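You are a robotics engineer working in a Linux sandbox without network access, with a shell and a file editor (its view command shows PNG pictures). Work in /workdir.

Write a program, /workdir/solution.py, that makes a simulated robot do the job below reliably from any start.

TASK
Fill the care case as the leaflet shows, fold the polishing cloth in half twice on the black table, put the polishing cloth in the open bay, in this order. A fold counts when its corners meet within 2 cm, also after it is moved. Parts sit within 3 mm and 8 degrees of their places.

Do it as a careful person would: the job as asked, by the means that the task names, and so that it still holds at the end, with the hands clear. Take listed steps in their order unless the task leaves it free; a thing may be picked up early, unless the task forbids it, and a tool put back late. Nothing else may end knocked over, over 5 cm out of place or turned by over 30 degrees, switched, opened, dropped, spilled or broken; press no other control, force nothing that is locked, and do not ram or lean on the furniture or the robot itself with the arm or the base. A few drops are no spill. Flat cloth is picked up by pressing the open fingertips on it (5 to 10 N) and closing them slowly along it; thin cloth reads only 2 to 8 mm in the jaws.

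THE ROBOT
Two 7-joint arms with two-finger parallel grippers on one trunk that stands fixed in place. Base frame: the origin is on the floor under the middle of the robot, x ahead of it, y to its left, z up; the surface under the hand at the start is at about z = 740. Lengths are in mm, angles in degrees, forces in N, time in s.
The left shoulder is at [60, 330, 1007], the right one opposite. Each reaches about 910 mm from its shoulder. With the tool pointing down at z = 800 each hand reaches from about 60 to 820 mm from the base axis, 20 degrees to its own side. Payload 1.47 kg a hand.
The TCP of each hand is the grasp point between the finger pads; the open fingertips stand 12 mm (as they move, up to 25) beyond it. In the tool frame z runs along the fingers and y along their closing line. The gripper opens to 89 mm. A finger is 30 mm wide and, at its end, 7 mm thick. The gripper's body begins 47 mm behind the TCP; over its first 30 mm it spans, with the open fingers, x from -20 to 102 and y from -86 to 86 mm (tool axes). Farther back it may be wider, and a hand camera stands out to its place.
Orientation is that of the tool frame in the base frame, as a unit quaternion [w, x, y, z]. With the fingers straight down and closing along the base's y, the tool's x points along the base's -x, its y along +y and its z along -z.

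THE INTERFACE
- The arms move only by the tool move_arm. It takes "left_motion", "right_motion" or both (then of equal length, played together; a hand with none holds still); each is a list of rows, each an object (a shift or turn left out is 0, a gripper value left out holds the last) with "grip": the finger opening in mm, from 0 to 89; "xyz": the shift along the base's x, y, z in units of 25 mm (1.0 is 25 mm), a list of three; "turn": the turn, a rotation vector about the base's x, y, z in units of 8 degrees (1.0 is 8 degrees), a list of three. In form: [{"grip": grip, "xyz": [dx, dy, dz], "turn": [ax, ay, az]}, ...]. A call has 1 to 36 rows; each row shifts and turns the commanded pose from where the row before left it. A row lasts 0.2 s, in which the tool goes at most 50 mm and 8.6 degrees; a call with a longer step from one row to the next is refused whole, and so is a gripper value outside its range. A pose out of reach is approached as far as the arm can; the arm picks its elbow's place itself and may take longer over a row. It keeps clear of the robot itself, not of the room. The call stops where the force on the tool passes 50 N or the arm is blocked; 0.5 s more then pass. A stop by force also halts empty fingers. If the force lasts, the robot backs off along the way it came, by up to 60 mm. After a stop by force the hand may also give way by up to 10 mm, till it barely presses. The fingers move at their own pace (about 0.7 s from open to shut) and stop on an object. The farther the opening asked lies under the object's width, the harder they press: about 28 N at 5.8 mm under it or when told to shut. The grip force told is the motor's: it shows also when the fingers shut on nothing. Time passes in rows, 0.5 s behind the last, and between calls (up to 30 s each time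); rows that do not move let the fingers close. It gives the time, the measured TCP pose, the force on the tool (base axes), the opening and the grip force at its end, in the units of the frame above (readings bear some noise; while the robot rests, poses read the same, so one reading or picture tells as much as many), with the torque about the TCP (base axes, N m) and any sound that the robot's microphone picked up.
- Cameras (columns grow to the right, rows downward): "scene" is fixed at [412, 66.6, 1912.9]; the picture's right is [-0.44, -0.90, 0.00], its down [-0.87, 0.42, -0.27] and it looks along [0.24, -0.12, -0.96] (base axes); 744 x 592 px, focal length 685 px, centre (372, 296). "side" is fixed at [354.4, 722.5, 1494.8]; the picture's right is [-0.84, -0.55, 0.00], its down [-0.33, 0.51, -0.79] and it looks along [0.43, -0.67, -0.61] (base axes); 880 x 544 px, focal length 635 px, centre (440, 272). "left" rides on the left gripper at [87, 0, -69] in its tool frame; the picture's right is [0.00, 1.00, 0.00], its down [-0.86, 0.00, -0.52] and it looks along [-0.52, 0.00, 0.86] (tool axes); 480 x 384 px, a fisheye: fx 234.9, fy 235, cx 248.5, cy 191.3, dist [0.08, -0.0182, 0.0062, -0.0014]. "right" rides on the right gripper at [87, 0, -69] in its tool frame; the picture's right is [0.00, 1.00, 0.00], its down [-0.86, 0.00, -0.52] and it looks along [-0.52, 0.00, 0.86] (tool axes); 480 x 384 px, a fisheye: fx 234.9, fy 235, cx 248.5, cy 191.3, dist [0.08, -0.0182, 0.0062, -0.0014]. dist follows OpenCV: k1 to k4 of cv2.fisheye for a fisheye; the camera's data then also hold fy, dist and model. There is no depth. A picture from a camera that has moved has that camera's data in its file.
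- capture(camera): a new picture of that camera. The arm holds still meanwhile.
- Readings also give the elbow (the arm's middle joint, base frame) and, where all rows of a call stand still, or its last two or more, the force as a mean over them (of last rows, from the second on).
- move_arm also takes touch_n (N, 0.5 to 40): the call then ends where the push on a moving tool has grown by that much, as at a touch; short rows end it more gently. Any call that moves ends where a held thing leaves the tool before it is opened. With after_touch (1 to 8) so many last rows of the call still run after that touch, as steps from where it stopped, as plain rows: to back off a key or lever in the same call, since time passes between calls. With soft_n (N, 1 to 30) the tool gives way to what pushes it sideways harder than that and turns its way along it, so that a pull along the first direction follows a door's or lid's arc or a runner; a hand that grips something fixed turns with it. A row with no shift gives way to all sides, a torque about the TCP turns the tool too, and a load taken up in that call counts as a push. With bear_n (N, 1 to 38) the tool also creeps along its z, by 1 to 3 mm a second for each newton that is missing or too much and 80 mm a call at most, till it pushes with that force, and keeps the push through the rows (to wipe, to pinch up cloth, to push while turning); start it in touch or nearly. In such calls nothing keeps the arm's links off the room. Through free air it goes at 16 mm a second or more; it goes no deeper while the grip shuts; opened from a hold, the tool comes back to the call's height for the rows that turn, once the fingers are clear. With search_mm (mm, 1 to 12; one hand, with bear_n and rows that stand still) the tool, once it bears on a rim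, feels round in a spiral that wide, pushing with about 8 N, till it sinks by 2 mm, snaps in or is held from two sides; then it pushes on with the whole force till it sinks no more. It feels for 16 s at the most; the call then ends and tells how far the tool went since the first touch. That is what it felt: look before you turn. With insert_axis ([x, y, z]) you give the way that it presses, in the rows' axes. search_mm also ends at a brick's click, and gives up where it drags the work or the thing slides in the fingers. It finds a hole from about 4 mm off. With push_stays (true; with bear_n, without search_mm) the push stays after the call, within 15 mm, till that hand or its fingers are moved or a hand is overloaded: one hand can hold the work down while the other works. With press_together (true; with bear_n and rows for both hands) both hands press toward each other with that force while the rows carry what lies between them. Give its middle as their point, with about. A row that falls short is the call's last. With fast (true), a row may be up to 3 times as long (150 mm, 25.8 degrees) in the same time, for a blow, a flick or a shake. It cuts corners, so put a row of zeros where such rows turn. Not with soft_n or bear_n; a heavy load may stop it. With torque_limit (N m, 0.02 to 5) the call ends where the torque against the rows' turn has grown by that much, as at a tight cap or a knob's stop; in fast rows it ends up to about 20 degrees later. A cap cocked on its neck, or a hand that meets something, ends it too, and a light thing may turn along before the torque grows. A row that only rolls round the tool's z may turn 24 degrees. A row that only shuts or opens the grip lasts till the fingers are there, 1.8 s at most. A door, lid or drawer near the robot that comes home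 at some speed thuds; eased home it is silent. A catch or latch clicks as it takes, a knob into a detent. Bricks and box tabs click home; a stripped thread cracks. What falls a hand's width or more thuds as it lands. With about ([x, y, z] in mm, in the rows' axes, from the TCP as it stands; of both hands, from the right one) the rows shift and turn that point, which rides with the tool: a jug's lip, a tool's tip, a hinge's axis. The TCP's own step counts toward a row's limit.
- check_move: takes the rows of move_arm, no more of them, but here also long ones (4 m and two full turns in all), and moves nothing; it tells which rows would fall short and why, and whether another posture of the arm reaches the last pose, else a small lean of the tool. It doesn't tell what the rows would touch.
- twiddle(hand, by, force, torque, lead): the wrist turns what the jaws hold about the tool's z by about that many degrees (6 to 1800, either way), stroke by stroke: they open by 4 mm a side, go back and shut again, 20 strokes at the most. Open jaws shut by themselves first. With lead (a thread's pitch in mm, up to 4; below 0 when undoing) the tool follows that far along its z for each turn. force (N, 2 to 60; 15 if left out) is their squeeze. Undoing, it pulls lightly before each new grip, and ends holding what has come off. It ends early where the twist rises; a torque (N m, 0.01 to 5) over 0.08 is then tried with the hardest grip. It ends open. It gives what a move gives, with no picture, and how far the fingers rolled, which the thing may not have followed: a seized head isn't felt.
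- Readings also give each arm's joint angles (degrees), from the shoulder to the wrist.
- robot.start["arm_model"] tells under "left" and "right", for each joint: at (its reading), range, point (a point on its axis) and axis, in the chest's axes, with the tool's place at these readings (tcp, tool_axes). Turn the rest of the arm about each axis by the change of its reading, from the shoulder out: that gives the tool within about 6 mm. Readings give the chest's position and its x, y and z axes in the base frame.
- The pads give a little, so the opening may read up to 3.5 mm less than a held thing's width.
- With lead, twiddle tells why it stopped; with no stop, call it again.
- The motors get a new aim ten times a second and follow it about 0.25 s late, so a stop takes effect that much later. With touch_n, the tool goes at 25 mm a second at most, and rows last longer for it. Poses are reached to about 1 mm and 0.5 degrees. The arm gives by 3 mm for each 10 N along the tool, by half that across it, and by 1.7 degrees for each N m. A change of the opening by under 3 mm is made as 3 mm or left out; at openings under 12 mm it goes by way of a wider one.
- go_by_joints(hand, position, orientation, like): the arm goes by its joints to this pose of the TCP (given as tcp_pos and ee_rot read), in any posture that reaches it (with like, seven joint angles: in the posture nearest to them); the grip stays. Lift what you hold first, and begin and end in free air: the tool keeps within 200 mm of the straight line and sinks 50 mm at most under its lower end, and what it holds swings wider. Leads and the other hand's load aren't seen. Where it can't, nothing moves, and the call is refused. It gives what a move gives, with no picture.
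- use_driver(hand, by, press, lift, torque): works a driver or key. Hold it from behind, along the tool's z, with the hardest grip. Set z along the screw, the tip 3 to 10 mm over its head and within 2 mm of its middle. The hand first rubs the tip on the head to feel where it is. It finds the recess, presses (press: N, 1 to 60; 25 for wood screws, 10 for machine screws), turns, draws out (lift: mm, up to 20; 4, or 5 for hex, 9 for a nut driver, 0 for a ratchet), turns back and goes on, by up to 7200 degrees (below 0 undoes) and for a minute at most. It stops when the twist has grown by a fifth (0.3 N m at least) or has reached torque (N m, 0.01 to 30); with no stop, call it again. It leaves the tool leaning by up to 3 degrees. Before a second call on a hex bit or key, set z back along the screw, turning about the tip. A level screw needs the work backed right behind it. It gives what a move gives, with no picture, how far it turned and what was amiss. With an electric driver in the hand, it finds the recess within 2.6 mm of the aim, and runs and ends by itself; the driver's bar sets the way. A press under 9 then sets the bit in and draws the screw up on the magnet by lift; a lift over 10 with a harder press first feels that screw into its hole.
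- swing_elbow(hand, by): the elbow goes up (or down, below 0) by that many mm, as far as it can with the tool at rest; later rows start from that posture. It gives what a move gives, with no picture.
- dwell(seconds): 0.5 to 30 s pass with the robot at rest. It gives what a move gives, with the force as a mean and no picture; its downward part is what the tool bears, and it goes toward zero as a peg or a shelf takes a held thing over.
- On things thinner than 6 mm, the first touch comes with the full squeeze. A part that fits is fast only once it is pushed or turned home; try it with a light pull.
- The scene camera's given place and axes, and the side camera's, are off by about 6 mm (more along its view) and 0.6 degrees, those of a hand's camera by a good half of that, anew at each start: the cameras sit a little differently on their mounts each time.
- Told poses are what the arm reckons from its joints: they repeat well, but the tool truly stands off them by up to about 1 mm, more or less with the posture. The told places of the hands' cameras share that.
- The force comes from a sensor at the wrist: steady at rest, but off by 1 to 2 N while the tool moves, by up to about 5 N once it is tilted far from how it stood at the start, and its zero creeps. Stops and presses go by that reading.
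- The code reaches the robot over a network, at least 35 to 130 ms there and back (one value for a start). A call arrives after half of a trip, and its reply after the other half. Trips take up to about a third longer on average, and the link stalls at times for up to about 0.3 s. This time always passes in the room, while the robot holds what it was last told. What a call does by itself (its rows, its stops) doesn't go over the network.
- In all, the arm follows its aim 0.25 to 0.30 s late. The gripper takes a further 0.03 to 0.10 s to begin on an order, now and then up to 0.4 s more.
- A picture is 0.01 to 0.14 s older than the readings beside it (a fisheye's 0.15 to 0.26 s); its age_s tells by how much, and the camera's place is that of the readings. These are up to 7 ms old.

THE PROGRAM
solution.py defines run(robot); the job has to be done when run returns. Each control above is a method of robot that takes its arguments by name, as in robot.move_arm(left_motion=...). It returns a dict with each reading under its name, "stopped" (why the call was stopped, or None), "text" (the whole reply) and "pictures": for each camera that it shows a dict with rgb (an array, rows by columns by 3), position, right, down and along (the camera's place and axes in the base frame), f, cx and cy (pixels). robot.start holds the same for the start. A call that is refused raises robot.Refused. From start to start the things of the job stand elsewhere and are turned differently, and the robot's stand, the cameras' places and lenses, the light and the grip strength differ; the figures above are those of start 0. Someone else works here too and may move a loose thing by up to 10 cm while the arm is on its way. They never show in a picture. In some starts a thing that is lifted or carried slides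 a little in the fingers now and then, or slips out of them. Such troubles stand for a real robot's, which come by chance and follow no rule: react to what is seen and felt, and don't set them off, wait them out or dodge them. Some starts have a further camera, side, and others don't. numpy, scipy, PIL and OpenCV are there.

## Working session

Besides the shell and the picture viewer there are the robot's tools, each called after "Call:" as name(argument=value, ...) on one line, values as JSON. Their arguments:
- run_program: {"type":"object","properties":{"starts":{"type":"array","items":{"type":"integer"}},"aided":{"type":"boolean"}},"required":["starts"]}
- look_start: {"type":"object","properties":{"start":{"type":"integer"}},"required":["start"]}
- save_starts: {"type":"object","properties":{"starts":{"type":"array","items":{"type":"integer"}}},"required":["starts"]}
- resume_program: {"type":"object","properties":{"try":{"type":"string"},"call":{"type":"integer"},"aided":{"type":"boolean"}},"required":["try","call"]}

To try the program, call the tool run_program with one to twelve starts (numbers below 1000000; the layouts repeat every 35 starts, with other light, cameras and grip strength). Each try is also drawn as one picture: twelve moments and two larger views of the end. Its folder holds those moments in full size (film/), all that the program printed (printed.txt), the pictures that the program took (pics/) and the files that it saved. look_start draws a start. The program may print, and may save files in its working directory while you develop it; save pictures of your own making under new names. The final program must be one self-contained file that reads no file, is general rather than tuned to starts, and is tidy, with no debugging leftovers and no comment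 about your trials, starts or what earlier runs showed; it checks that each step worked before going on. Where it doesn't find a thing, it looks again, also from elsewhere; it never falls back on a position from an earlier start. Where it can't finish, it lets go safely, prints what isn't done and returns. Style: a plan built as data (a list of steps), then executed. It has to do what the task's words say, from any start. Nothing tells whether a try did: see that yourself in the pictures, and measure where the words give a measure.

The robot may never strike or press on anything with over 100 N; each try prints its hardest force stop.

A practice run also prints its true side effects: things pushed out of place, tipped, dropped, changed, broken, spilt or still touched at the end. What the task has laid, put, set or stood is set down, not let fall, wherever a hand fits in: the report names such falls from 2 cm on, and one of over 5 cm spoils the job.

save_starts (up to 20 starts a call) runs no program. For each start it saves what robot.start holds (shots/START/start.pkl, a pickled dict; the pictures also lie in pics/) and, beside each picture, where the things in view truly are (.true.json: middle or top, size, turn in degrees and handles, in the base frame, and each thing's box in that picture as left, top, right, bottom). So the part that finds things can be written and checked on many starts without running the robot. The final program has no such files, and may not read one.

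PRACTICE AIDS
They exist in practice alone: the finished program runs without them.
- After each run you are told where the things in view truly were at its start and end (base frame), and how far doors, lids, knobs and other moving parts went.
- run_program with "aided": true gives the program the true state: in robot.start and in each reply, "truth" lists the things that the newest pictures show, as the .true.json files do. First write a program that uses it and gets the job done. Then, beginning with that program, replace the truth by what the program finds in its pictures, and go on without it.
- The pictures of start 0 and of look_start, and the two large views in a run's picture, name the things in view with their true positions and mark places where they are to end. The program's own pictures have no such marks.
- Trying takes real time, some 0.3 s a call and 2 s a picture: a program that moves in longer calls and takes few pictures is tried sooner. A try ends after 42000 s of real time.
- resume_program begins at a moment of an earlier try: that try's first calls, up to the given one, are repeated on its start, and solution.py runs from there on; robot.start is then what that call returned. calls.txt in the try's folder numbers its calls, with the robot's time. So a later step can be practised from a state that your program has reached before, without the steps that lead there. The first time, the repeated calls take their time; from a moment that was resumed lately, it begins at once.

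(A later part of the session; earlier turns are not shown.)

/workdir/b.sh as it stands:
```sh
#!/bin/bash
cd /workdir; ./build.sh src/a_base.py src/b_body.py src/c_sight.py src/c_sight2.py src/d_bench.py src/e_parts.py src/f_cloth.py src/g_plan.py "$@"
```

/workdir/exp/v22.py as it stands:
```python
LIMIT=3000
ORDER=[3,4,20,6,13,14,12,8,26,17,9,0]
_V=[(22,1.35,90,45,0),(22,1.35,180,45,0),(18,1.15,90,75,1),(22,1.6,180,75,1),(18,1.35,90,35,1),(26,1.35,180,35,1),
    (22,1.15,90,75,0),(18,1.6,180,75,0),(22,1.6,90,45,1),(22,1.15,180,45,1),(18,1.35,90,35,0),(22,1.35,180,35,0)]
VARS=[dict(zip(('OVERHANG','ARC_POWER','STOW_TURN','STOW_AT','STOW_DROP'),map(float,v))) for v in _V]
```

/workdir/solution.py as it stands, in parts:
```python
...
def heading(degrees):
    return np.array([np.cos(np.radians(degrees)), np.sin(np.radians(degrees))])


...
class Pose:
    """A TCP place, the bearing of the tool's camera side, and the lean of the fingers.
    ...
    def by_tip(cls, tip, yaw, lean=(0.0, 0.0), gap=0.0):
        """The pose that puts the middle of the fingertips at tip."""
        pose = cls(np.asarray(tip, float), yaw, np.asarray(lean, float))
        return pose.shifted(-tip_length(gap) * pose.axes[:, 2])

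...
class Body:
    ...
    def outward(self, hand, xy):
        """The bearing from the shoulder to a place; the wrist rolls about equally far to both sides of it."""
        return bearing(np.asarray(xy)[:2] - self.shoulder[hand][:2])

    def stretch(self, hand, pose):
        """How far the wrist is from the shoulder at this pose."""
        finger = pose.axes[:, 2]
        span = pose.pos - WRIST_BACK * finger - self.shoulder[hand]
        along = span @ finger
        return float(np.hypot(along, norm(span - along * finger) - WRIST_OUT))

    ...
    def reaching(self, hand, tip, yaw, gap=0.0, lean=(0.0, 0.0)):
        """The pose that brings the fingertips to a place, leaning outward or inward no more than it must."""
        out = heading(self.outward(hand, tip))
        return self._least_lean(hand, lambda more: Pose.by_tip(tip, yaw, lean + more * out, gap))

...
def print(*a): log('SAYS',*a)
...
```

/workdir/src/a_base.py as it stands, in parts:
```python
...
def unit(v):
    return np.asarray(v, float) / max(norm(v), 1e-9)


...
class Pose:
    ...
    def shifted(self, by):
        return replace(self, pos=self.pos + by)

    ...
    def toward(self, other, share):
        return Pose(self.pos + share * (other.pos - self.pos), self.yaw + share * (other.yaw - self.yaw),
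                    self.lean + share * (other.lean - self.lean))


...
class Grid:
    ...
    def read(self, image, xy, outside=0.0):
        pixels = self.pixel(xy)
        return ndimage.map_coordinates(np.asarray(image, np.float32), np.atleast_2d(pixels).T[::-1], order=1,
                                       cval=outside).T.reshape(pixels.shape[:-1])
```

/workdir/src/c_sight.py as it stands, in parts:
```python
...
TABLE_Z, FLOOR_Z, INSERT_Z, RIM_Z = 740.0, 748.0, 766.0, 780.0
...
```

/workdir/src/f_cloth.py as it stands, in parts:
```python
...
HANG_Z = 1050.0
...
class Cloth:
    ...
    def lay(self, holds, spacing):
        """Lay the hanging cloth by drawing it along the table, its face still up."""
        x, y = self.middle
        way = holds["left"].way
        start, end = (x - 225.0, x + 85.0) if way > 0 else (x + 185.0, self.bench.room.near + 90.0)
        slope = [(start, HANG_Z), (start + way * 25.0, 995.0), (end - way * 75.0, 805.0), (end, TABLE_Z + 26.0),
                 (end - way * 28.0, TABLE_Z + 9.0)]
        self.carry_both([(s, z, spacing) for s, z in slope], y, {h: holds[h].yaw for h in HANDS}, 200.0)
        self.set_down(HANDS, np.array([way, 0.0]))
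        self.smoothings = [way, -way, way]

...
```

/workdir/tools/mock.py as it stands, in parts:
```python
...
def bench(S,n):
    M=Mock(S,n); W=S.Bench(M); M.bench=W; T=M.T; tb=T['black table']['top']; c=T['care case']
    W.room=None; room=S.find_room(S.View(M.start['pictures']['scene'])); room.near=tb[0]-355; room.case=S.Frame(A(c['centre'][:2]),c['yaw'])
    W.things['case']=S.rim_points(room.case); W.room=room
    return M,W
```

```bash
cd /workdir && cat src/a_base.py src/b_body.py
```

```text
"""Fill the record care case, fold the polishing cloth twice and lay it in the open bay.

Lengths are in mm, angles in degrees, forces in N; places are in the robot's base frame.
"""
import copy
import itertools
from dataclasses import dataclass, field, replace
from functools import cached_property, partial

import cv2
import numpy as np
from scipy import ndimage
from scipy.optimize import least_squares
from scipy.spatial import KDTree
from scipy.spatial.transform import Rotation

HANDS = ("left", "right")
OTHER = {"left": "right", "right": "left"}
SIDE = {"left": 1.0, "right": -1.0}
OPEN = 89.0


class Trouble(Exception):
    """A step did not work; the message says what was seen or felt."""


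# ---------------------------------------------------------------- geometry

def norm(v):
    return float(np.linalg.norm(v))


def unit(v):
    return np.asarray(v, float) / max(norm(v), 1e-9)


def heading(degrees):
    return np.array([np.cos(np.radians(degrees)), np.sin(np.radians(degrees))])


def bearing(v):
    return float(np.degrees(np.arctan2(v[1], v[0])))


def wrap(degrees, period=360.0):
    return (degrees + period / 2) % period - period / 2


def across(v):
    return np.array([-v[1], v[0]])


def at(xy, z):
    """Points of the plane, raised to the height z."""
    xy = np.asarray(xy, float)[..., :2]
    return np.concatenate([xy, np.broadcast_to(z, xy.shape[:-1])[..., None]], -1)


def tip_length(gap):
    """How far the fingertips stand beyond the TCP; they swing on a 55 mm link."""
    return -30.0 + float(np.sqrt(55.0 ** 2 - (gap / 2 - 9.0) ** 2))


@dataclass(frozen=True)
class Pose:
    """A TCP place, the bearing of the tool's camera side, and the lean of the fingers.

    The lean is a level vector: the way the fingers point, as long as their angle to the plumb line.
    """
    pos: np.ndarray
    yaw: float
    lean: np.ndarray = field(default_factory=lambda: np.zeros(2))

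    @property
    def rot(self):
        upright = Rotation.from_euler("xz", [180.0, self.yaw], degrees=True)
        return Rotation.from_rotvec([self.lean[1], -self.lean[0], 0.0], degrees=True) * upright

    @property
    def axes(self):
        return self.rot.as_matrix()

    @classmethod
    def of(cls, pos, rot, yaw_near):
        finger = rot.apply([0.0, 0.0, 1.0])
        lean = unit(finger[:2]) * np.degrees(np.arccos(np.clip(-finger[2], -1, 1)))
        upright = Rotation.from_rotvec([-lean[1], lean[0], 0.0], degrees=True) * rot
        yaw = yaw_near + wrap(bearing(upright.apply([1.0, 0.0, 0.0])) - yaw_near)
        return cls(np.array(pos, float), yaw, lean)

    @classmethod
    def by_tip(cls, tip, yaw, lean=(0.0, 0.0), gap=0.0):
        """The pose that puts the middle of the fingertips at tip."""
        pose = cls(np.asarray(tip, float), yaw, np.asarray(lean, float))
        return pose.shifted(-tip_length(gap) * pose.axes[:, 2])

    def tip(self, gap=0.0):
        return self.pos + tip_length(gap) * self.axes[:, 2]

    def shifted(self, by):
        return replace(self, pos=self.pos + by)

    def raised(self, by):
        return self.shifted([0.0, 0.0, by])

    def at_height(self, z):
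        return replace(self, pos=at(self.pos, z))

    def toward(self, other, share):
        return Pose(self.pos + share * (other.pos - self.pos), self.yaw + share * (other.yaw - self.yaw),
                    self.lean + share * (other.lean - self.lean))


class View:
    """One picture with its camera."""

    def __init__(self, picture):
        self.rgb = np.asarray(picture["rgb"])
        self.pos = np.array(picture["position"], float)
        axes = np.array([picture[k] for k in ("right", "down", "along")], float).T
        self.axes = Rotation.from_matrix(axes).as_matrix()
        self.focal = np.array([picture["f"], picture.get("fy", picture["f"])], float)
        self.centre = np.array([picture["cx"], picture["cy"]], float)
        self.dist = np.array(picture["dist"], float) if picture.get("model") == "fisheye" else None

    def remounted(self, fix):
        """The same picture with its camera shifted (mm) and turned (degrees) about its own axes."""
        view = copy.copy(self)
        view.pos = self.pos + self.axes @ fix[:3]
        view.axes = self.axes @ Rotation.from_rotvec(fix[3:], degrees=True).as_matrix()
        return view

    def _bend(self, angle):
        return angle * np.polyval([*self.dist[::-1], 1.0], angle ** 2)

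    def project(self, points):
        local = (np.asarray(points, float) - self.pos) @ self.axes
        if self.dist is None:
            return self.centre + self.focal * local[..., :2] / np.maximum(local[..., 2:], 1e-3)
        off = np.maximum(np.linalg.norm(local[..., :2], axis=-1, keepdims=True), 1e-9)
        angle = np.minimum(np.arctan2(off, local[..., 2:]), 1.5)
        return self.centre + self.focal * local[..., :2] / off * self._bend(angle)

    def open_at(self, pixels):
        """Whether pixels lie in the picture; in a hand's picture, above or between the open fingers."""
        size = np.array(self.rgb.shape[1::-1])
        inside = ((pixels > 4.0) & (pixels < size - 5.0)).all(-1)
        if self.dist is None:
            return inside
        aside, down = np.moveaxis((pixels - self.centre) / self.focal, -1, 0)
        return inside & (down < np.where(np.abs(aside) < 0.28, 0.55, 0.16)) & (np.hypot(aside, down) < 1.17)

    def shows(self, points):
        return self.open_at(self.project(points))

    def rays(self, pixels):
        flat = (np.asarray(pixels, float) - self.centre) / self.focal
        off = np.maximum(np.linalg.norm(flat, axis=-1, keepdims=True), 1e-9)
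        if self.dist is None:
            angle = np.arctan(off)
        else:
            angles = np.linspace(0.0, 1.5, 1000)
            angle = np.interp(off, self._bend(angles), angles)
        return np.concatenate([flat / off * np.sin(angle), np.cos(angle)], -1) @ self.axes.T

    def on_level(self, pixels, z):
        rays = self.rays(pixels)
        return self.pos + rays * (z - self.pos[2]) / np.minimum(rays[..., 2:], -1e-3)

    def sample(self, points, image=None):
        """The picture's values at a grid of points in the room; zero outside the picture."""
        pixels = self.project(points).astype(np.float32)
        return cv2.remap(self.rgb if image is None else image, pixels[..., 0], pixels[..., 1], cv2.INTER_LINEAR)


class Grid:
    """A level raster as seen from above, with x upward and y to the left."""

    def __init__(self, centre, half, cell):
        self.cell = cell
        self.corner = np.asarray(centre, float)[:2] + half
        self.shape = tuple(int(n) for n in np.broadcast_to(half, 2) * 2 / cell)
        self.xy = self.place(np.stack(np.indices(self.shape)[::-1], -1))

    def place(self, pixels):
        return self.corner - np.asarray(pixels, float)[..., ::-1] * self.cell

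    def pixel(self, xy):
        return ((self.corner - np.asarray(xy, float)[..., :2]) / self.cell)[..., ::-1]

    def read(self, image, xy, outside=0.0):
        pixels = self.pixel(xy)
        return ndimage.map_coordinates(np.asarray(image, np.float32), np.atleast_2d(pixels).T[::-1], order=1,
                                       cval=outside).T.reshape(pixels.shape[:-1])


# ---------------------------------------------------------------- the robot

ROW_TIME = 0.2
MOST_ROWS = 36
WRIST_BACK, WRIST_OUT = 247.0, 76.0
ARM_FOLDED, ARM_SPAN = 220.0, 634.0
ROLL_RANGE = 150.0
CAMERA_AT = np.array([87.0, 0.0, -69.0])
USUAL_POSTURE = [10.0, -10.0, -10.0, 125.0, 0.0, 65.0, 0.0]


def hand_boxes(gap):
    """The gripper, its camera and the wrist as boxes in the tool frame: lower and upper corners."""
    tip, inner, link = tip_length(gap), gap / 2, 53.0 + 0.4 * gap
    jaw = [[(-15, inner, tip - 8), (15, inner + 7, tip)],
           [(-15, inner, tip - 42), (15, inner + 13, tip - 8)],
           [(-14, inner, -42), (14, (inner + 21 + link) / 2, tip - 42)],
           [(-14, inner, -75), (14, link, -42)]]
    mirrored = [[(a[0], -b[1], a[2]), (b[0], -a[1], b[2])] for a, b in jaw]
    return np.array(jaw + mirrored + [[(-24, -50, -70), (24, 50, -45)], [(-36, -50, -150), (36, 50, -70)],
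                                      [(-56, -17, -125), (-32, 17, -78)], [(70, -16, -102), (111, 16, -62)],
                                      [(36, -10, -135), (90, 10, -85)], [(-46, -46, -300), (46, 46, -150)]], float)


def hand_points(pose, gap):
    """Points all over the hand at this pose."""
    boxes = hand_boxes(gap)
    shares = np.array(list(itertools.product([0.0, 0.5, 1.0], repeat=3)))
    return pose.pos + (boxes[:, :1] + shares * (boxes[:, 1:] - boxes[:, :1])).reshape(-1, 3) @ pose.axes.T


def hand_clearance(pose, gap, points):
    """How near the hand at this pose comes to any of these points."""
    local = (points - pose.pos) @ pose.axes
    local = local[np.abs(local[:, :2]).max(1) < 150.0]
    boxes = hand_boxes(gap)[:, :, None]
    beyond = np.maximum(boxes[:, 0] - local, local - boxes[:, 1])
    return float((np.linalg.norm(np.maximum(beyond, 0.0), axis=-1) + np.minimum(beyond.max(-1), 0.0)).min(initial=40.0))


class Body:
    """Both arms and the cameras. It keeps track of the commanded poses, as rows are relative."""

    def __init__(self, robot):
        self.robot = robot
        self.now = robot.start
        chest = np.array(self.now["chest position"])
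        self.shoulder = {h: chest + robot.start["arm_model"][h]["point"][0] for h in HANDS}
        self.mount = {h: np.zeros(6) for h in HANDS}
        self.aim = {}
        for hand in HANDS:
            roll = SIDE[hand] * self.now[hand + "_joint angles"][6]
            self.aim[hand] = self.measured(hand, self.outward(hand, self.now[hand + "_tcp_pos"]) + roll)

    def measured(self, hand, yaw_near=None):
        w, x, y, z = self.now[hand + "_ee_rot"]
        yaw_near = self.aim[hand].yaw if yaw_near is None else yaw_near
        return Pose.of(self.now[hand + "_tcp_pos"], Rotation.from_quat([x, y, z, w]), yaw_near)

    def gap(self, hand):
        return self.now[hand + "_finger_gap"]

    @property
    def slipped(self):
        return "left the tool" in (self.now["stopped"] or "")

    def force(self, hand):
        return np.array(self.now[hand + "_force"])

    def outward(self, hand, xy):
        """The bearing from the shoulder to a place; the wrist rolls about equally far to both sides of it."""
        return bearing(np.asarray(xy)[:2] - self.shoulder[hand][:2])

    def stretch(self, hand, pose):
        """How far the wrist is from the shoulder at this pose."""
        finger = pose.axes[:, 2]
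        span = pose.pos - WRIST_BACK * finger - self.shoulder[hand]
        along = span @ finger
        return float(np.hypot(along, norm(span - along * finger) - WRIST_OUT))

    def spans(self, hand, pose, spare=0.0):
        return ARM_FOLDED + spare <= self.stretch(hand, pose) <= ARM_SPAN - spare

    def reaches(self, hand, pose):
        """Whether the arm gets there without a joint at its end and without its wrist bending over backward."""
        out = self.outward(hand, pose.pos)
        most_lean = max(12.0, (norm((pose.pos - self.shoulder[hand])[:2]) - 480.0) / 5.0)
        wrist = pose.pos - WRIST_BACK * pose.axes[:, 2]
        return (abs(pose.yaw - out) <= ROLL_RANGE and pose.lean @ heading(out) <= most_lean
                and SIDE[hand] * wrist[1] > -240.0 and self.spans(hand, pose))

    def _least_lean(self, hand, pose_at):
        poses = (pose_at(lean) for lean in sorted(range(-30, 50), key=abs))
        return next((pose for pose in poses if self.spans(hand, pose, 4.0)), None) or pose_at(40.0)

    def reaching(self, hand, tip, yaw, gap=0.0, lean=(0.0, 0.0)):
        """The pose that brings the fingertips to a place, leaning outward or inward no more than it must."""
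        out = heading(self.outward(hand, tip))
        return self._least_lean(hand, lambda more: Pose.by_tip(tip, yaw, lean + more * out, gap))

    def lifted(self, hand, pose, by):
        """The pose with its fingertips higher, leaning further only where the arm is too short for that."""
        if self.spans(hand, pose.raised(by)):
            return pose.raised(by)
        return self.reaching(hand, pose.tip() + [0.0, 0.0, by], pose.yaw, lean=pose.lean)

    def apart(self, poses, gap=40.0):
        """Whether both hands and forearms have room at these poses."""
        wrists = {h: (p.pos - WRIST_BACK * p.axes[:, 2])[:2] for h, p in poses.items()}
        for hand in HANDS:
            forearm = np.linspace(self.shoulder[hand][:2], wrists[hand] - WRIST_OUT * heading(
                self.outward(hand, wrists[hand])), 30)
            if np.linalg.norm(forearm - wrists[OTHER[hand]], axis=1).min() < 172.0:
                return False
        return hand_clearance(poses["left"], gap, hand_points(poses["right"], gap)) > 8.0

    def could(self, paths):
        """Whether the robot itself reckons that the arms get through these poses from where they stand."""
        reply = self.robot.check_move(**{h + "_motion": [self._row(a, b, None) for a, b in zip([self.aim[h]] + p, p)]
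                                         for h, p in paths.items()})
        return "fall short" not in reply["text"]

    def look(self, camera):
        view = View(self.robot.capture(camera=camera)["pictures"][camera])
        return view.remounted(self.mount[camera]) if camera in HANDS else view

    def send(self, rows, **options):
        self.now = self.robot.move_arm(**{hand + "_motion": r for hand, r in rows.items()}, **options)
        return self.now["stopped"]

    def set_grip(self, hands, openings, **options):
        """Work the fingers through a list of openings, one to a row, while the arms stand."""
        hands = [hands] if isinstance(hands, str) else hands
        return self.send({h: [{"grip": float(g)} for g in np.atleast_1d(openings)] for h in hands}, **options)

    def _spaced(self, paths, speed):
        """Cut paths of equally many poses into rows, with a soft start and a soft end."""
        turn_rate = max(speed, 240.0) / 240.0 * 7.8
        legs = [max(max(norm(b.pos - a.pos) / (speed * ROW_TIME), 1e-3,
                        np.hypot(b.yaw - a.yaw, norm(b.lean - a.lean)) / turn_rate)
                    for a, b in pairs) for pairs in zip(*(itertools.pairwise(p) for p in paths.values()))]
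        marks = np.concatenate([[0.0], np.cumsum(legs)])
        soft_in, soft_out = ([0.5], [0.5, 0.15]) if speed > 80.0 else ([], [])
        steps = soft_in + [1.0] * max(int(np.ceil(marks[-1] - sum(soft_in + soft_out))), int(speed <= 80.0)) + soft_out
        places = np.interp(np.cumsum(steps) / sum(steps) * marks[-1], marks, np.arange(len(marks)))
        whole = np.minimum(places.astype(int), len(legs) - 1)
        return {hand: [path[0]] + [path[i].toward(path[i + 1], place - i) for i, place in zip(whole, places)]
                for hand, path in paths.items()}

    def move(self, paths, speed=240.0, grip=None, rest=0, **options):
        """Take one or both hands through their poses. Returns whether a touch ended the move."""
        paths = {h: [self.aim[h]] + (p if isinstance(p, list) else [p]) for h, p in paths.items()}
        poses = {h: p[1:] + [p[-1]] * rest for h, p in self._spaced(paths, speed).items()}
        count = len(next(iter(poses.values())))
        return any(self._play({h: p[first:first + MOST_ROWS] for h, p in poses.items()}, [grip] * MOST_ROWS,
                              **options, **({"fast": True} if speed > 240.0 else {}))
                   for first in range(0, count, MOST_ROWS))

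    def press(self, poses, grips, force):
        """Play one pose and one opening to a row while the fingertips bear on what is under them."""
        self._play({h: [self.aim[h]] * 4 + [q.shifted(self.aim[h].pos - p[0].pos) for q in p] for h, p in poses.items()},
                   [grips[0]] * 4 + list(grips), bear_n=force)

    def work(self, poses, grips):
        """Play one pose and one opening to a row."""
        self._play(poses, list(grips))

    def _play(self, poses, grips, **options):
        stopped = self.send({h: [self._row(a, b, g) for a, b, g in zip([self.aim[h]] + p, p, grips)]
                             for h, p in poses.items()}, **options)
        touched = "as was asked" in (stopped or "")
        short = "out of reach" in self.now["text"] and max(self._off(h, p[-1]) for h, p in poses.items()) > 6.0
        for hand, path in poses.items():
            begin, end = self.aim[hand], path[-1]
            actual = self.measured(hand, min(path, key=lambda pose: self._off(hand, pose)).yaw)
            if touched:
                line = unit(end.pos - begin.pos)
                self.aim[hand] = begin.shifted((actual.pos - begin.pos) @ line * line)
            elif stopped or short:
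                self.aim[hand] = actual
            elif "bear_n" in options:
                finger = end.axes[:, 2]
                self.aim[hand] = end.shifted(((actual.pos - end.pos) @ finger + 0.3 * options["bear_n"]) * finger)
            else:
                free = norm(self.force(hand)) < 3.0
                self.aim[hand] = actual if free and self._off(hand, end) > 3.5 else end
        if short or (stopped and not touched):
            raise Trouble(stopped or "an arm fell short of its aim")
        return touched

    def _off(self, hand, pose):
        actual = self.measured(hand)
        return max(norm(actual.pos - pose.pos), 2.0 * np.degrees((actual.rot * pose.rot.inv()).magnitude()))

    @staticmethod
    def _row(a, b, grip):
        row = {"xyz": ((b.pos - a.pos) / 25.0).tolist(),
               "turn": ((b.rot * a.rot.inv()).as_rotvec(degrees=True) / 8.0).tolist()}
        return row if grip is None else {**row, "grip": float(grip)}

    def trim(self, hand, pose, within=0.6):
        """Take out what is left between the measured pose and the wanted one."""
        for _ in range(2):
            if self._off(hand, pose) < within:
                break
            self.send({hand: [self._row(self.measured(hand), pose, None), {}]})
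        self.aim[hand] = pose

    def rise(self, hands, height):
        """Lift the fingertips straight up to a height, where they are below it."""
        lifts = {h: height - self.aim[h].tip()[2] for h in hands}
        if max(lifts.values()) > 1.0:
            self.move({h: self.lifted(h, self.aim[h], max(by, 0.0)) for h, by in lifts.items()})

    def park(self, hands=HANDS):
        """Take the hands out to the sides, where they hide nothing, with the arms in their usual posture."""
        rests = {h: Pose(np.array([330.0, SIDE[h] * 570.0, 980.0]), SIDE[h] * 30.0) for h in hands}
        away = {h: p for h, p in rests.items() if self._off(h, p) > 5.0}
        if away:
            self.rise(away, 900.0)
            self.move(away)
        for hand in hands:
            joints = self.now[hand + "_joint angles"]
            if joints[5] < 10.0 or abs(joints[2]) > 40.0 or abs(joints[4]) > 25.0:
                self.unwind(hand, rests[hand])

    def unwind(self, hand, pose):
        """Go to a pose by the joints, into the usual posture."""
        x, y, z, w = pose.rot.as_quat()
        try:
            self.now = self.robot.go_by_joints(hand=hand, position=pose.pos.tolist(), orientation=[w, x, y, z],
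                                               like=USUAL_POSTURE)
        except self.robot.Refused:
            return
        self.aim[hand] = self.measured(hand, pose.yaw)

    def viewpoint(self, hand, target, distance, yaw=None):
        """A pose from which the hand's camera has the target midway between the fingertips and the picture's top."""
        out = self.outward(hand, target)
        sight = np.array([-np.sin(np.radians(15.0)), 0.0, np.cos(np.radians(15.0))])
        yaw, plumb = (out, 15.0) if yaw is None else (yaw, 0.0)

        def pose_at(lean):
            pose = Pose(np.asarray(target, float), yaw, (plumb + lean) * heading(out))
            return pose.shifted(-pose.axes @ (distance * sight + CAMERA_AT))

        return self._least_lean(hand, pose_at)

    def look_from(self, hand, pose):
        self.rise([hand], min(pose.tip()[2], 880.0))
        self.move({hand: pose}, grip=OPEN, rest=int(self._off(hand, pose) > 5.0))
        return self.look(hand)
```

```bash
cd /workdir && cat tools/dry.py && cat src/d_bench.py src/g_plan.py
```

```text
# dry run of a built experiment (solution.py) on the mock, to catch Python errors
from mock import *
import types, tempfile, itertools
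for n in map(int,sys.argv[1:]):
    d=tempfile.mkdtemp()+f'/x_start{n}'; os.makedirs(d+'/pics'); os.chdir(d)
    for c in ('scene','left','right','side'): open(f'pics/0_{c}.png','w')
    S=types.ModuleType('S'); sys.modules['S']=S; exec(compile(open('/workdir/solution.py').read(),'src/sol','exec'),S.__dict__)
    def rect(c,h,yaw): return S.Frame(A(c,float),yaw).to_room(A([[-1,1],[1,1],[1,-1],[-1,-1]])*h)
    M,W0=bench(S,n); M.start['truth']=list(M.T.values())
    W0.things['bottle']=W0.room.case.to_room(A([[-70+17*np.cos(a),130+17*np.sin(a),z] for a in np.arange(0,6.3,.5) for z in range(780,847,11)]))
    W0.things['vial']=W0.room.case.to_room(A([[-80+11*np.cos(a),66+11*np.sin(a),z] for a in np.arange(0,6.3,.5) for z in range(780,809,7)]))
    def fc(s): s.room=W0.room; s.things=W0.things; M.bench=s
    S.Bench.find_case=fc; S.clear_parts=lambda *a:0
    c=A(M.T['polishing cloth']['own_corners'])[:,:2]; m=A(M.T['polishing cloth']['centre'][:2])
    M.poly=A([c[2],c[2]+[-60,60],m+[30,130],m+[-40,130],c[3]+[55,55],c[3],c[3]+[70,-70],c[2]+[-60,-60]])
    def shape(poly,cs): M.poly=poly; M.T['polishing cloth']['own_corners']=S.at(cs,742).tolist(); M.T['polishing cloth']['centre']=[*poly.mean(0),742]
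    def after(name,f):
        g=getattr(S.Cloth,name)
        def h(s,*a):
            r=g(s,*a); f(s,*a); return r
        h.__name__=name; setattr(S.Cloth,name,h)
    cnt=itertools.count()
    def flat(s,*a): p=rect(s.middle,S.CLOTH/2,2); shape(p,p)
    def halve(s): p=rect(s.middle,S.CLOTH/[4,2]-1.5,2); shape(p,p[[1,1,2,2]])
    def slide(s):
        q=s.sheet.cover<.35; p=rect(s.expected,S.CLOTH[::-1]/[4 if q else 2,4]-1.5,0 if s.expected[0]<W0.room.near+(80 if q else 150) else 3); shape(p,p[[1,1,1,1]] if q else p[[1,1,0,0]])
    def clamp(s,pl,y):
        if len(pl)==2: p=M.poly-[np.clip(M.poly[1,0]-600,6,99)+8,0]; shape(p,p[[1,1,0,0]])
    def quarter(s): p=rect(s.expected,S.CLOTH[::-1]/4-1.5,2); shape(p,p[[1,1,1,1]])
    def bay(s,*a):
        p=rect(s.bay.xy,S.CLOTH/4,s.bay.yaw); shape(p,p[[1,1,1,1]])
        if next(cnt)>=int(os.environ.get('CY',1)): S.LIMIT=0
    def fetch(s): p=rect(s.middle,A([100,100]),20); shape(p,p)
    for k,f in dict(lay=flat,halve=halve,slide_to_edge=slide,clamp=clamp,quarter=quarter,stow=bay,fetch=fetch).items(): after(k,f)
    if hasattr(S,'ORDER') and n not in S.ORDER: S.ORDER=[0]*(n%12)+[n] if n else [0]
    S.run(M)
    L=[l for l in open('log.txt') if not l.startswith(('  [','  pic'))]
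    if os.environ.get('TAIL'): print(''.join(L)[-int(os.environ['TAIL']):])
    print(n,[l.strip()[:70] for l in L if l.startswith(('CHOSE','TROUBLE','ERROR','  MIDDLE','PROFILE'))][:5],{f'{a}@{b}':v for (a,b),v in M.warn.items() if b not in('profile','away')},flush=True)


# ---------------------------------------------------------------- the work place

INSERT_MIDDLE = np.array([0.0, 100.0, INSERT_Z])
CLEAR_Z = 865.0


def rim_points(case):
    """Points along the upper edges of the case's walls and of the divider."""
    edges = [np.linspace([-CASE_HALF[0], y], [CASE_HALF[0], y], 50) for y in DIVIDER_Y + np.array([-0.5, 0.5]) * CASE_WALL]
    for half in (CASE_HALF, CASE_HALF - CASE_WALL):
        corners = half * [[1, 1], [-1, 1], [-1, -1], [1, -1], [1, 1]]
        edges += [np.linspace(a, b, 70) for a, b in itertools.pairwise(corners)]
    return case.to_room(at(np.concatenate(edges), RIM_Z))


def heap_points(outline):
    """Points over a heap of cloth with this outline, which rises toward its middle."""
    if outline is None:
        return np.zeros((0, 3))
    grid = Grid(box_around(outline)[0].xy, 320.0, 10.0)
    inside = cv2.fillPoly(np.zeros(grid.shape, np.uint8), [np.round(grid.pixel(outline)).astype(np.int32)], 1)
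    depth = cv2.distanceTransform(inside, cv2.DIST_L2, 3) * grid.cell
    return at(grid.xy, TABLE_Z + np.minimum(1.3 * depth, 58.0))[inside > 0]


class Bench:
    """The robot at the table: what it knows of the room, and ways for the hands that keep clear of it."""

    def __init__(self, robot):
        self.body = Body(robot)
        self.room = None
        self.things = {}
        self.seated = []
        self.scene_error = np.zeros(3)

    @property
    def missing(self):
        return [part for part in PARTS if part not in self.seated]

    def overlook(self):
        self.body.park()
        view = self.body.look("scene")
        view.pos -= self.scene_error
        return view

    def find_case(self):
        """Find the case, and with it how the right hand's camera truly sits on its mount."""
        body = self.body
        view = self.overlook()
        room = find_room(view)
        room.case = rough = find_case(view, room)
        if rough is None:
            raise Trouble("the case is not in view")
        body.mount["right"] = np.zeros(6)
        target = rough.to_room(INSERT_MIDDLE)
        views = [body.look_from("right", body.viewpoint("right", target, 270.0))]
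        near = slide_to_insert(views[0], rough)
        target = near.to_room(INSERT_MIDDLE)
        for turn, distance in ((100.0, 240.0), (0.0, 215.0), (-100.0, 240.0)):
            views.append(body.look_from("right", body.viewpoint("right", target, distance,
                                                                body.outward("right", target) + turn)))
        case, mount, seen = fit_case(views, near, self.missing, calibrate=True)
        if seen < 0.35:
            raise Trouble("the case's edges do not fit its pictures")
        shift = case.xy - rough.xy
        room.near += shift[0]
        room.leaflet = room.leaflet and Frame(room.leaflet.xy + shift, room.leaflet.yaw)
        self.scene_error -= at(shift, 0.0)
        body.mount["right"], self.room = mount, room
        self.note_case(case)

    def note_case(self, case):
        self.room.case, self.things["case"] = case, rim_points(case)
        for part in self.seated:
            self.things[part] = part.seated(case).to_room(part.skin)

    def follow_case(self, view, least_shift=0.0):
        """Fit the case in a picture of the right hand's; false if it is no longer about where it was."""
        before = self.room.case
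        case, _, seen = fit_case([view], before, self.missing)
        if seen > 0.25 and norm(case.to_room(INSERT_MIDDLE) - before.to_room(INSERT_MIDDLE)) >= least_shift:
            self.note_case(case)
        return seen > 0.25

    def check_case(self):
        """Look at the case with the empty right hand, as it slides easily."""
        pose = self.body.viewpoint("right", self.room.case.to_room(INSERT_MIDDLE), 240.0)
        self.fly("right", pose, OPEN, rest=1)
        if not self.follow_case(self.body.look("right")):
            self.find_case()

    def clearance(self, pose, gap, but=()):
        """How near a hand at this pose comes to the leaflet or to any thing on the table."""
        points = np.concatenate([p for name, p in self.things.items() if name not in but])
        return min(hand_clearance(pose, gap, points), self.room.off_leaflet(hand_points(pose, gap)).min() - 15.0)

    def stances(self, hand, tip, yaws, gap, most_lean=30):
        """The poses that set both fingertips down about a place, the least awkward first.

        The hand leans only about its closing line, so that both fingers stay equally low.
        """
        out = self.body.outward(hand, tip)
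        choices = sorted((rank * 4.0 + abs(lean) + abs(wrap(yaw - out)) / 40.0, out + wrap(yaw - out), lean)
                         for rank, yaw in yaws for lean in range(-most_lean, most_lean + 1, 3))
        for _, yaw, lean in choices:
            pose = Pose.by_tip(tip, yaw, lean * heading(yaw), gap).raised(15.0 * np.sin(np.radians(abs(lean))))
            if (self.body.reaches(hand, pose) and self.body.spans(hand, pose.raised(25.0))
                    and self.clearance(pose, gap) > 3.0):
                yield pose

    def is_clear(self, way, gap):
        return all(self.clearance(a.toward(b, share), gap) > 8.0 for a, b in itertools.pairwise(way)
                   for share in np.linspace(0.05, 0.95, 16))

    def fly(self, hand, pose, gap, rest=0):
        """Take an empty hand to a pose above the things; by way of a safe height unless it is close by."""
        body = self.body
        here = body.aim[hand]
        way = [pose]
        if norm(here.pos[:2] - pose.pos[:2]) > 60.0 or not self.is_clear([here, pose], OPEN):
            start, end = (body.lifted(hand, p, max(CLEAR_Z - p.tip()[2], 0.0)) for p in (here, pose))
            ways = [[start, start.toward(end, 0.5).shifted([-bow, 0.0, 0.0]), end] for bow in (0.0, 70.0, 140.0)]
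            way = next((w for w in ways if self.is_clear(w, OPEN)), ways[0]) + way
        body.move({hand: way}, grip=gap, rest=rest)

    def approach(self, poses, gap, height=CLEAR_Z):
        """Bring the hands over these poses at a safe height, then straight down to just above them."""
        body = self.body
        body.rise(poses, height)
        body.move({h: [body.lifted(h, p, height - p.tip()[2]), p.raised(25.0)] for h, p in poses.items()}, grip=gap)
        body.move({h: p.raised(4.0) for h, p in poses.items()}, speed=80.0)
        for hand, pose in poses.items():
            body.trim(hand, pose.raised(4.0), 1.5)


# ---------------------------------------------------------------- the plan

@dataclass(frozen=True)
class Step:
    """Work is done until the check holds, so many times at most. Failing that, the plan goes back to an earlier step."""
    name: str
    work: callable
    check: callable
    tries: int
    let_go: callable
    back_to: str = None


def make_plan(robot):
    bench = Bench(robot)
    kit, cloth = Kit(bench), Cloth(bench)
    return bench, [
        Step("find the case", bench.find_case, lambda: bench.room is not None, 3, kit.let_go),
        Step("find the parts", kit.take_stock, lambda: bool(kit.places), 2, kit.let_go),
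        *(Step(f"seat the {part.name}", partial(kit.advance, part), partial(kit.is_seated, part), 12, kit.let_go)
          for part in PARTS)]


def attempt(action, step):
    """The action's result; after a trouble the hands let go, and the result is false."""
    try:
        return action()
    except Trouble as trouble:
        print(f"{step.name}: {trouble}")
    for _ in range(2):
        try:
            step.let_go()
            break
        except Trouble as trouble:
            print(f"{step.name}, letting go: {trouble}")
    return False


def carry_out(step):
    for _ in range(step.tries):
        if attempt(step.check, step):
            return True
        attempt(step.work, step)
    return attempt(step.check, step)


def execute(plan, returns=3):
    """Carry out the steps in their order. Returns those that are not done."""
    names, i = [step.name for step in plan], 0
    while i < len(plan):
        if carry_out(plan[i]):
            i += 1
        elif plan[i].back_to and returns:
            i, returns = names.index(plan[i].back_to), returns - 1
        else:
            break
    return names[i:]


def run(robot):
    bench, plan = make_plan(robot)
    left_over = execute(plan)
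    bench.body.park()
    print("Not done: " + "; ".join(left_over) if left_over else "All done.")
```

```bash
cd /workdir && python3 - <<'E'
import re
p='src/f_cloth.py'; s=open(p).read()
s=s.replace("""        slope = [(start, HANG_Z), (start + way * 25.0, 995.0),""","""        slope = [(x - 90.0 * way, HANG_Z + 10.0), (start, HANG_Z), (start + way * 25.0, 995.0),""")
s=s.replace("""(end - way * 75.0, 805.0), (end, TABLE_Z + 26.0),
                 (end - way * 28.0, TABLE_Z + 9.0)]""","""(end - way * 75.0, 805.0),
                 (end, TABLE_Z + 26.0), (end - way * 28.0, TABLE_Z + 9.0)]""")
open(p,'w').write(s)
E
./b.sh exp/lib.py exp/e12.py exp/v22.py && cd tools && timeout 500 python3 dry.py 3 8 9 26 0 2>&1 | tail -8
```

```text
3 ['MIDDLE [475, 221] 295.0 295.0 148 [521, -245] -2', "CHOSE ['l:c3/41 c0.0- l0', 'r:c2/41 c0.0- l0', 'left']", "CHOSE ['l:c1/41 c0.0+ l0', 'r:c2/40 c0.0+ l0']"] {'left roll@park': 175, 'right stretch@lay': 652, 'left stretch@clamp': 200, 'close@clamp': 1, 'left stretch@quarter': 197, 'close@quarter': 1, 'close@unclamp': 1, 'close@park': 1}
8 ['MIDDLE [575, 154] 395.0 395.0 26 [693, -331] 19', "CHOSE ['l:c3/41 c0.0- l0', 'r:c2/41 c0.0- l9', 'left']", "CHOSE ['l:c0/40 c0.0- l0', 'r:c3/41 c0.0- l0']"] {'right stretch@lay': 651, 'close@quarter': 1, 'close@unclamp': 1, 'close@park': 1}
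9 ['MIDDLE [625, 177] 445.0 445.0 99 [679, -289] 2', "CHOSE ['l:c3/41 c0.0- l0', 'r:c2/40 c0.0- l6', 'left']", "CHOSE ['l:c0/42 c0.0- l0', 'r:c3/41 c0.0- l0']"] {'close@hang': 1, 'right stretch@lay': 656, 'close@clamp': 1, 'left stretch@quarter': 199, 'close@quarter': 1, 'close@unclamp': 1, 'close@park': 1}
26 ['MIDDLE [575, 21] 395.0 395.0 0 [615, -357] -116', "CHOSE ['l:c3/41 c0.0- l0', 'r:c2/41 c0.0- l0', 'left']", "CHOSE ['l:c1/41 c0.0+ l0', 'r:c2/40 c0.0+ l0']"] {'left stretch@lay': 642, 'right stretch@lay': 643, 'close@clamp': 1, 'close@quarter': 1, 'close@unclamp': 1, 'close@park': 1}
0 ['MIDDLE [625, 33] 445.0 445.0 0 [781, -339] 158', "CHOSE ['l:c0/69 c0.0+ l0', 'r:c2/85 c0.0+ l12']", "CHOSE ['l:c0/40 c0.0- l0', 'r:c3/41 c0.0- l0']"] {'close@quarter': 1, 'close@unclamp': 1, 'right stretch@lay': 642, 'close@clamp': 1}
```

```bash
cd /workdir/tools && cat mock.py | head -90
```

```text
import sys; sys.path.insert(0,'/workdir/tools')
from common import *
import traceback, json
from scipy.spatial.transform import Rotation as R
A=np.array
class Mock:
    class Refused(Exception): pass
    def __init__(s,S,n):
        s.S=S; s.start=load(n); s.now={k:v for k,v in s.start.items() if k!='pictures'}; s.T=truth(n); s.poly=None; s.bench=None; s.warn={}; s.t=0; s.held=2.5; s.but=()
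        s.p={h:A(s.now[h+'_tcp_pos'],float) for h in S.HANDS}; s.r={h:R.from_quat(np.roll(s.now[h+'_ee_rot'],-1)) for h in S.HANDS}; s.yaw=None
    def w(s,what,v):
        who=[f.name for f in traceback.extract_stack() if 'src/' in f.filename and f.name not in('move','_play','send','<genexpr>','carry','carry_both','press','rise','approach','rub','set_grip','work','follow','<dictcomp>')][-1:]; who=who[0] if who else 'carry'
        k=(what,who); s.warn[k]=max(s.warn.get(k,-1e9),round(float(v)))
    def move_arm(s,left_motion=None,right_motion=None,**o):
        S=s.S; rows={h:m for h,m in zip(S.HANDS,(left_motion,right_motion)) if m}; n=len(next(iter(rows.values()))); assert 1<=n<=36 and all(len(m)==n for m in rows.values()),n
        stopped=None; B=s.bench.body
        if s.yaw is None: s.yaw={h:B.aim[h].yaw for h in S.HANDS}
        for i in range(n):
            for h,m in rows.items():
                d=A(m[i].get('xyz',[0,0,0]))*25; t=A(m[i].get('turn',[0,0,0]))*8; k=3 if o.get('fast') else 1
                if np.linalg.norm(d)>50*k or np.linalg.norm(t)>8.6*k: s.w('ROW too long',max(np.linalg.norm(d),np.linalg.norm(t)))
                s.p[h]=s.p[h]+d; s.r[h]=R.from_rotvec(t,degrees=True)*s.r[h]
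                if 'grip' in m[i]: assert 0<=m[i]['grip']<=89; s.now[h+"_finger_gap"]=max(m[i]["grip"],s.held*(m[0]["grip"]>20 and len(m)>3))
            P={h:S.Pose.of(s.p[h],s.r[h],s.yaw[h]) for h in S.HANDS}; s.yaw={h:P[h].yaw for h in P}
            for h in rows:
                st=B.stretch(h,P[h]); g=s.now[h+'_finger_gap']
                if st>640 or st<200: s.w(h+' stretch',st)
                if abs(P[h].yaw-B.outward(h,P[h].pos))>170: s.w(h+' roll',abs(P[h].yaw-B.outward(h,P[h].pos)))
                if s.bench.room and s.bench.clearance(P[h],g,s.but)<0: s.w(h+' hits',-s.bench.clearance(P[h],g,s.but)); os.environ.get('V') and print('hit',h,P[h].pos.round(),round(P[h].yaw),P[h].lean.round())
                if P[h].tip(g)[2]<736: s.w(h+' low',740-P[h].tip(g)[2])
            if not B.apart(P,s.now['left_finger_gap']): s.w('close',1); os.environ.get('V') and print('close',[(P[h].pos.round(),round(P[h].yaw),P[h].lean.round()) for h in P])
            s.t+=.2
            if 'touch_n' in o and s.touch(P): stopped='as much as was asked'; break
        s.t+=.6
        for h in S.HANDS: s.now[h+'_tcp_pos']=s.p[h].tolist(); s.now[h+'_ee_rot']=np.roll(s.r[h].as_quat(),1).tolist()
        return {**s.now,'stopped':stopped,'text':'','time':s.t}
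    def check_move(s,**k): return {'text':'every row is in reach'}
    def go_by_joints(s,**k): raise s.Refused()
    def touch(s,P): return np.linalg.norm(P['left'].tip()-P['right'].tip())>258
    def capture(s,camera):
        p=dict(s.start['pictures'][camera]); S=s.S
        if camera!='scene':
            M=s.r[camera].as_matrix(); p.update(position=s.p[camera]+M@[87,0,-69],right=M@[0,1,0],down=M@[-.857,0,-.515],along=M@[-.515,0,.857])
        v=S.View(p); H,W=v.rgb.shape[:2]; im=np.zeros((H,W,3),np.uint8)+A([54,49,42],np.uint8)
        ring=np.concatenate([np.linspace(a,b,30) for a,b in zip(s.poly,np.roll(s.poly,-1,0))])
        cv2.fillPoly(im,[(v.project(S.at(ring,743))*16).astype(np.int32)],(190,100,45),cv2.LINE_AA,4); p['rgb']=im
        return {'pictures':{camera:p}}
def bench(S,n):
    M=Mock(S,n); W=S.Bench(M); M.bench=W; T=M.T; tb=T['black table']['top']; c=T['care case']
    W.room=None; room=S.find_room(S.View(M.start['pictures']['scene'])); room.near=tb[0]-355; room.case=S.Frame(A(c['centre'][:2]),c['yaw'])
    W.things['case']=S.rim_points(room.case); W.room=room
    return M,W
```

```bash
cd /workdir/tools && python3 - <<'E'
from mock import *
import types
S=types.ModuleType('S'); sys.modules['S']=S; exec(compile(open('/workdir/solution.py').read().split('import time, sys, os')[0],'src/sol','exec'),S.__dict__)
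M,W=bench(S,9); B=W.body
for x,z in ((715,1060),(810,1050),(785,995),(610,805),(535,766)):
    for y in (177-130,):
        p=B.reaching('right',[x,y,z],0.); print(x,z,p.lean.round(),round(B.stretch('right',p)),[round(B.stretch('right',S.Pose.by_tip([x,y,z],0,l*S.heading(B.outward('right',[x,y]))))) for l in range(0,70,10)])
E
```

```text
715 1060 [23. 13.] 627 [753, 704, 655, 608, 564, 527, 498]
810 1050 [38. 19.] 628 [826, 776, 728, 682, 640, 604, 578]
785 995 [30. 16.] 626 [785, 736, 688, 643, 603, 570, 547]
610 805 [0. 0.] 595 [595, 547, 503, 465, 436, 419, 415]
535 766 [0. 0.] 531 [531, 485, 442, 407, 383, 371, 375]
```

```bash
cd /workdir && python3 - <<'E'
p='src/b_body.py'; s=open(p).read()
s=s.replace("""                line = unit(end.pos - begin.pos)
                self.aim[hand] = begin.shifted((actual.pos - begin.pos) @ line * line)
""","""                line = end.pos - begin.pos
                self.aim[hand] = begin.toward(end, (actual.pos - begin.pos) @ line / max(line @ line, 1e-6))
""")
open(p,'w').write(s)
E
./b.sh exp/lib.py exp/e12.py exp/v22.py && cd tools && timeout 500 python3 dry.py 3 8 9 26 0 2>&1 | tail -8
```

```text
3 ['MIDDLE [475, 221] 295.0 295.0 148 [521, -245] -2', "CHOSE ['l:c3/41 c0.0- l0', 'r:c2/41 c0.0- l0', 'left']", "CHOSE ['l:c1/41 c0.0+ l0', 'r:c2/40 c0.0+ l0']"] {'left roll@park': 175, 'left stretch@clamp': 200, 'close@clamp': 1, 'left stretch@quarter': 197, 'close@quarter': 1, 'close@unclamp': 1, 'close@park': 1}
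8 ['MIDDLE [575, 154] 395.0 395.0 26 [693, -331] 19', "CHOSE ['l:c3/41 c0.0- l0', 'r:c2/41 c0.0- l9', 'left']", "CHOSE ['l:c0/40 c0.0- l0', 'r:c3/41 c0.0- l0']"] {'close@clamp': 1, 'close@quarter': 1, 'close@unclamp': 1, 'close@park': 1}
9 ['MIDDLE [625, 177] 445.0 445.0 99 [679, -289] 2', "CHOSE ['l:c3/41 c0.0- l0', 'r:c2/40 c0.0- l6', 'left']", "CHOSE ['l:c0/42 c0.0- l0', 'r:c3/41 c0.0- l0']"] {'close@hang': 1, 'close@clamp': 1, 'left stretch@quarter': 199, 'close@quarter': 1, 'close@unclamp': 1, 'close@park': 1}
26 ['MIDDLE [575, 21] 395.0 395.0 0 [615, -357] -116', "CHOSE ['l:c3/41 c0.0- l0', 'r:c2/41 c0.0- l0', 'left']", "CHOSE ['l:c1/41 c0.0+ l0', 'r:c2/40 c0.0+ l0']"] {'close@clamp': 1, 'close@quarter': 1, 'close@unclamp': 1, 'close@park': 1}
0 ['MIDDLE [625, 33] 445.0 445.0 0 [781, -339] 158', "CHOSE ['l:c0/69 c0.0+ l0', 'r:c2/85 c0.0+ l12']", "CHOSE ['l:c0/40 c0.0- l0', 'r:c3/41 c0.0- l0']"] {'close@quarter': 1, 'close@unclamp': 1, 'close@clamp': 1}
```

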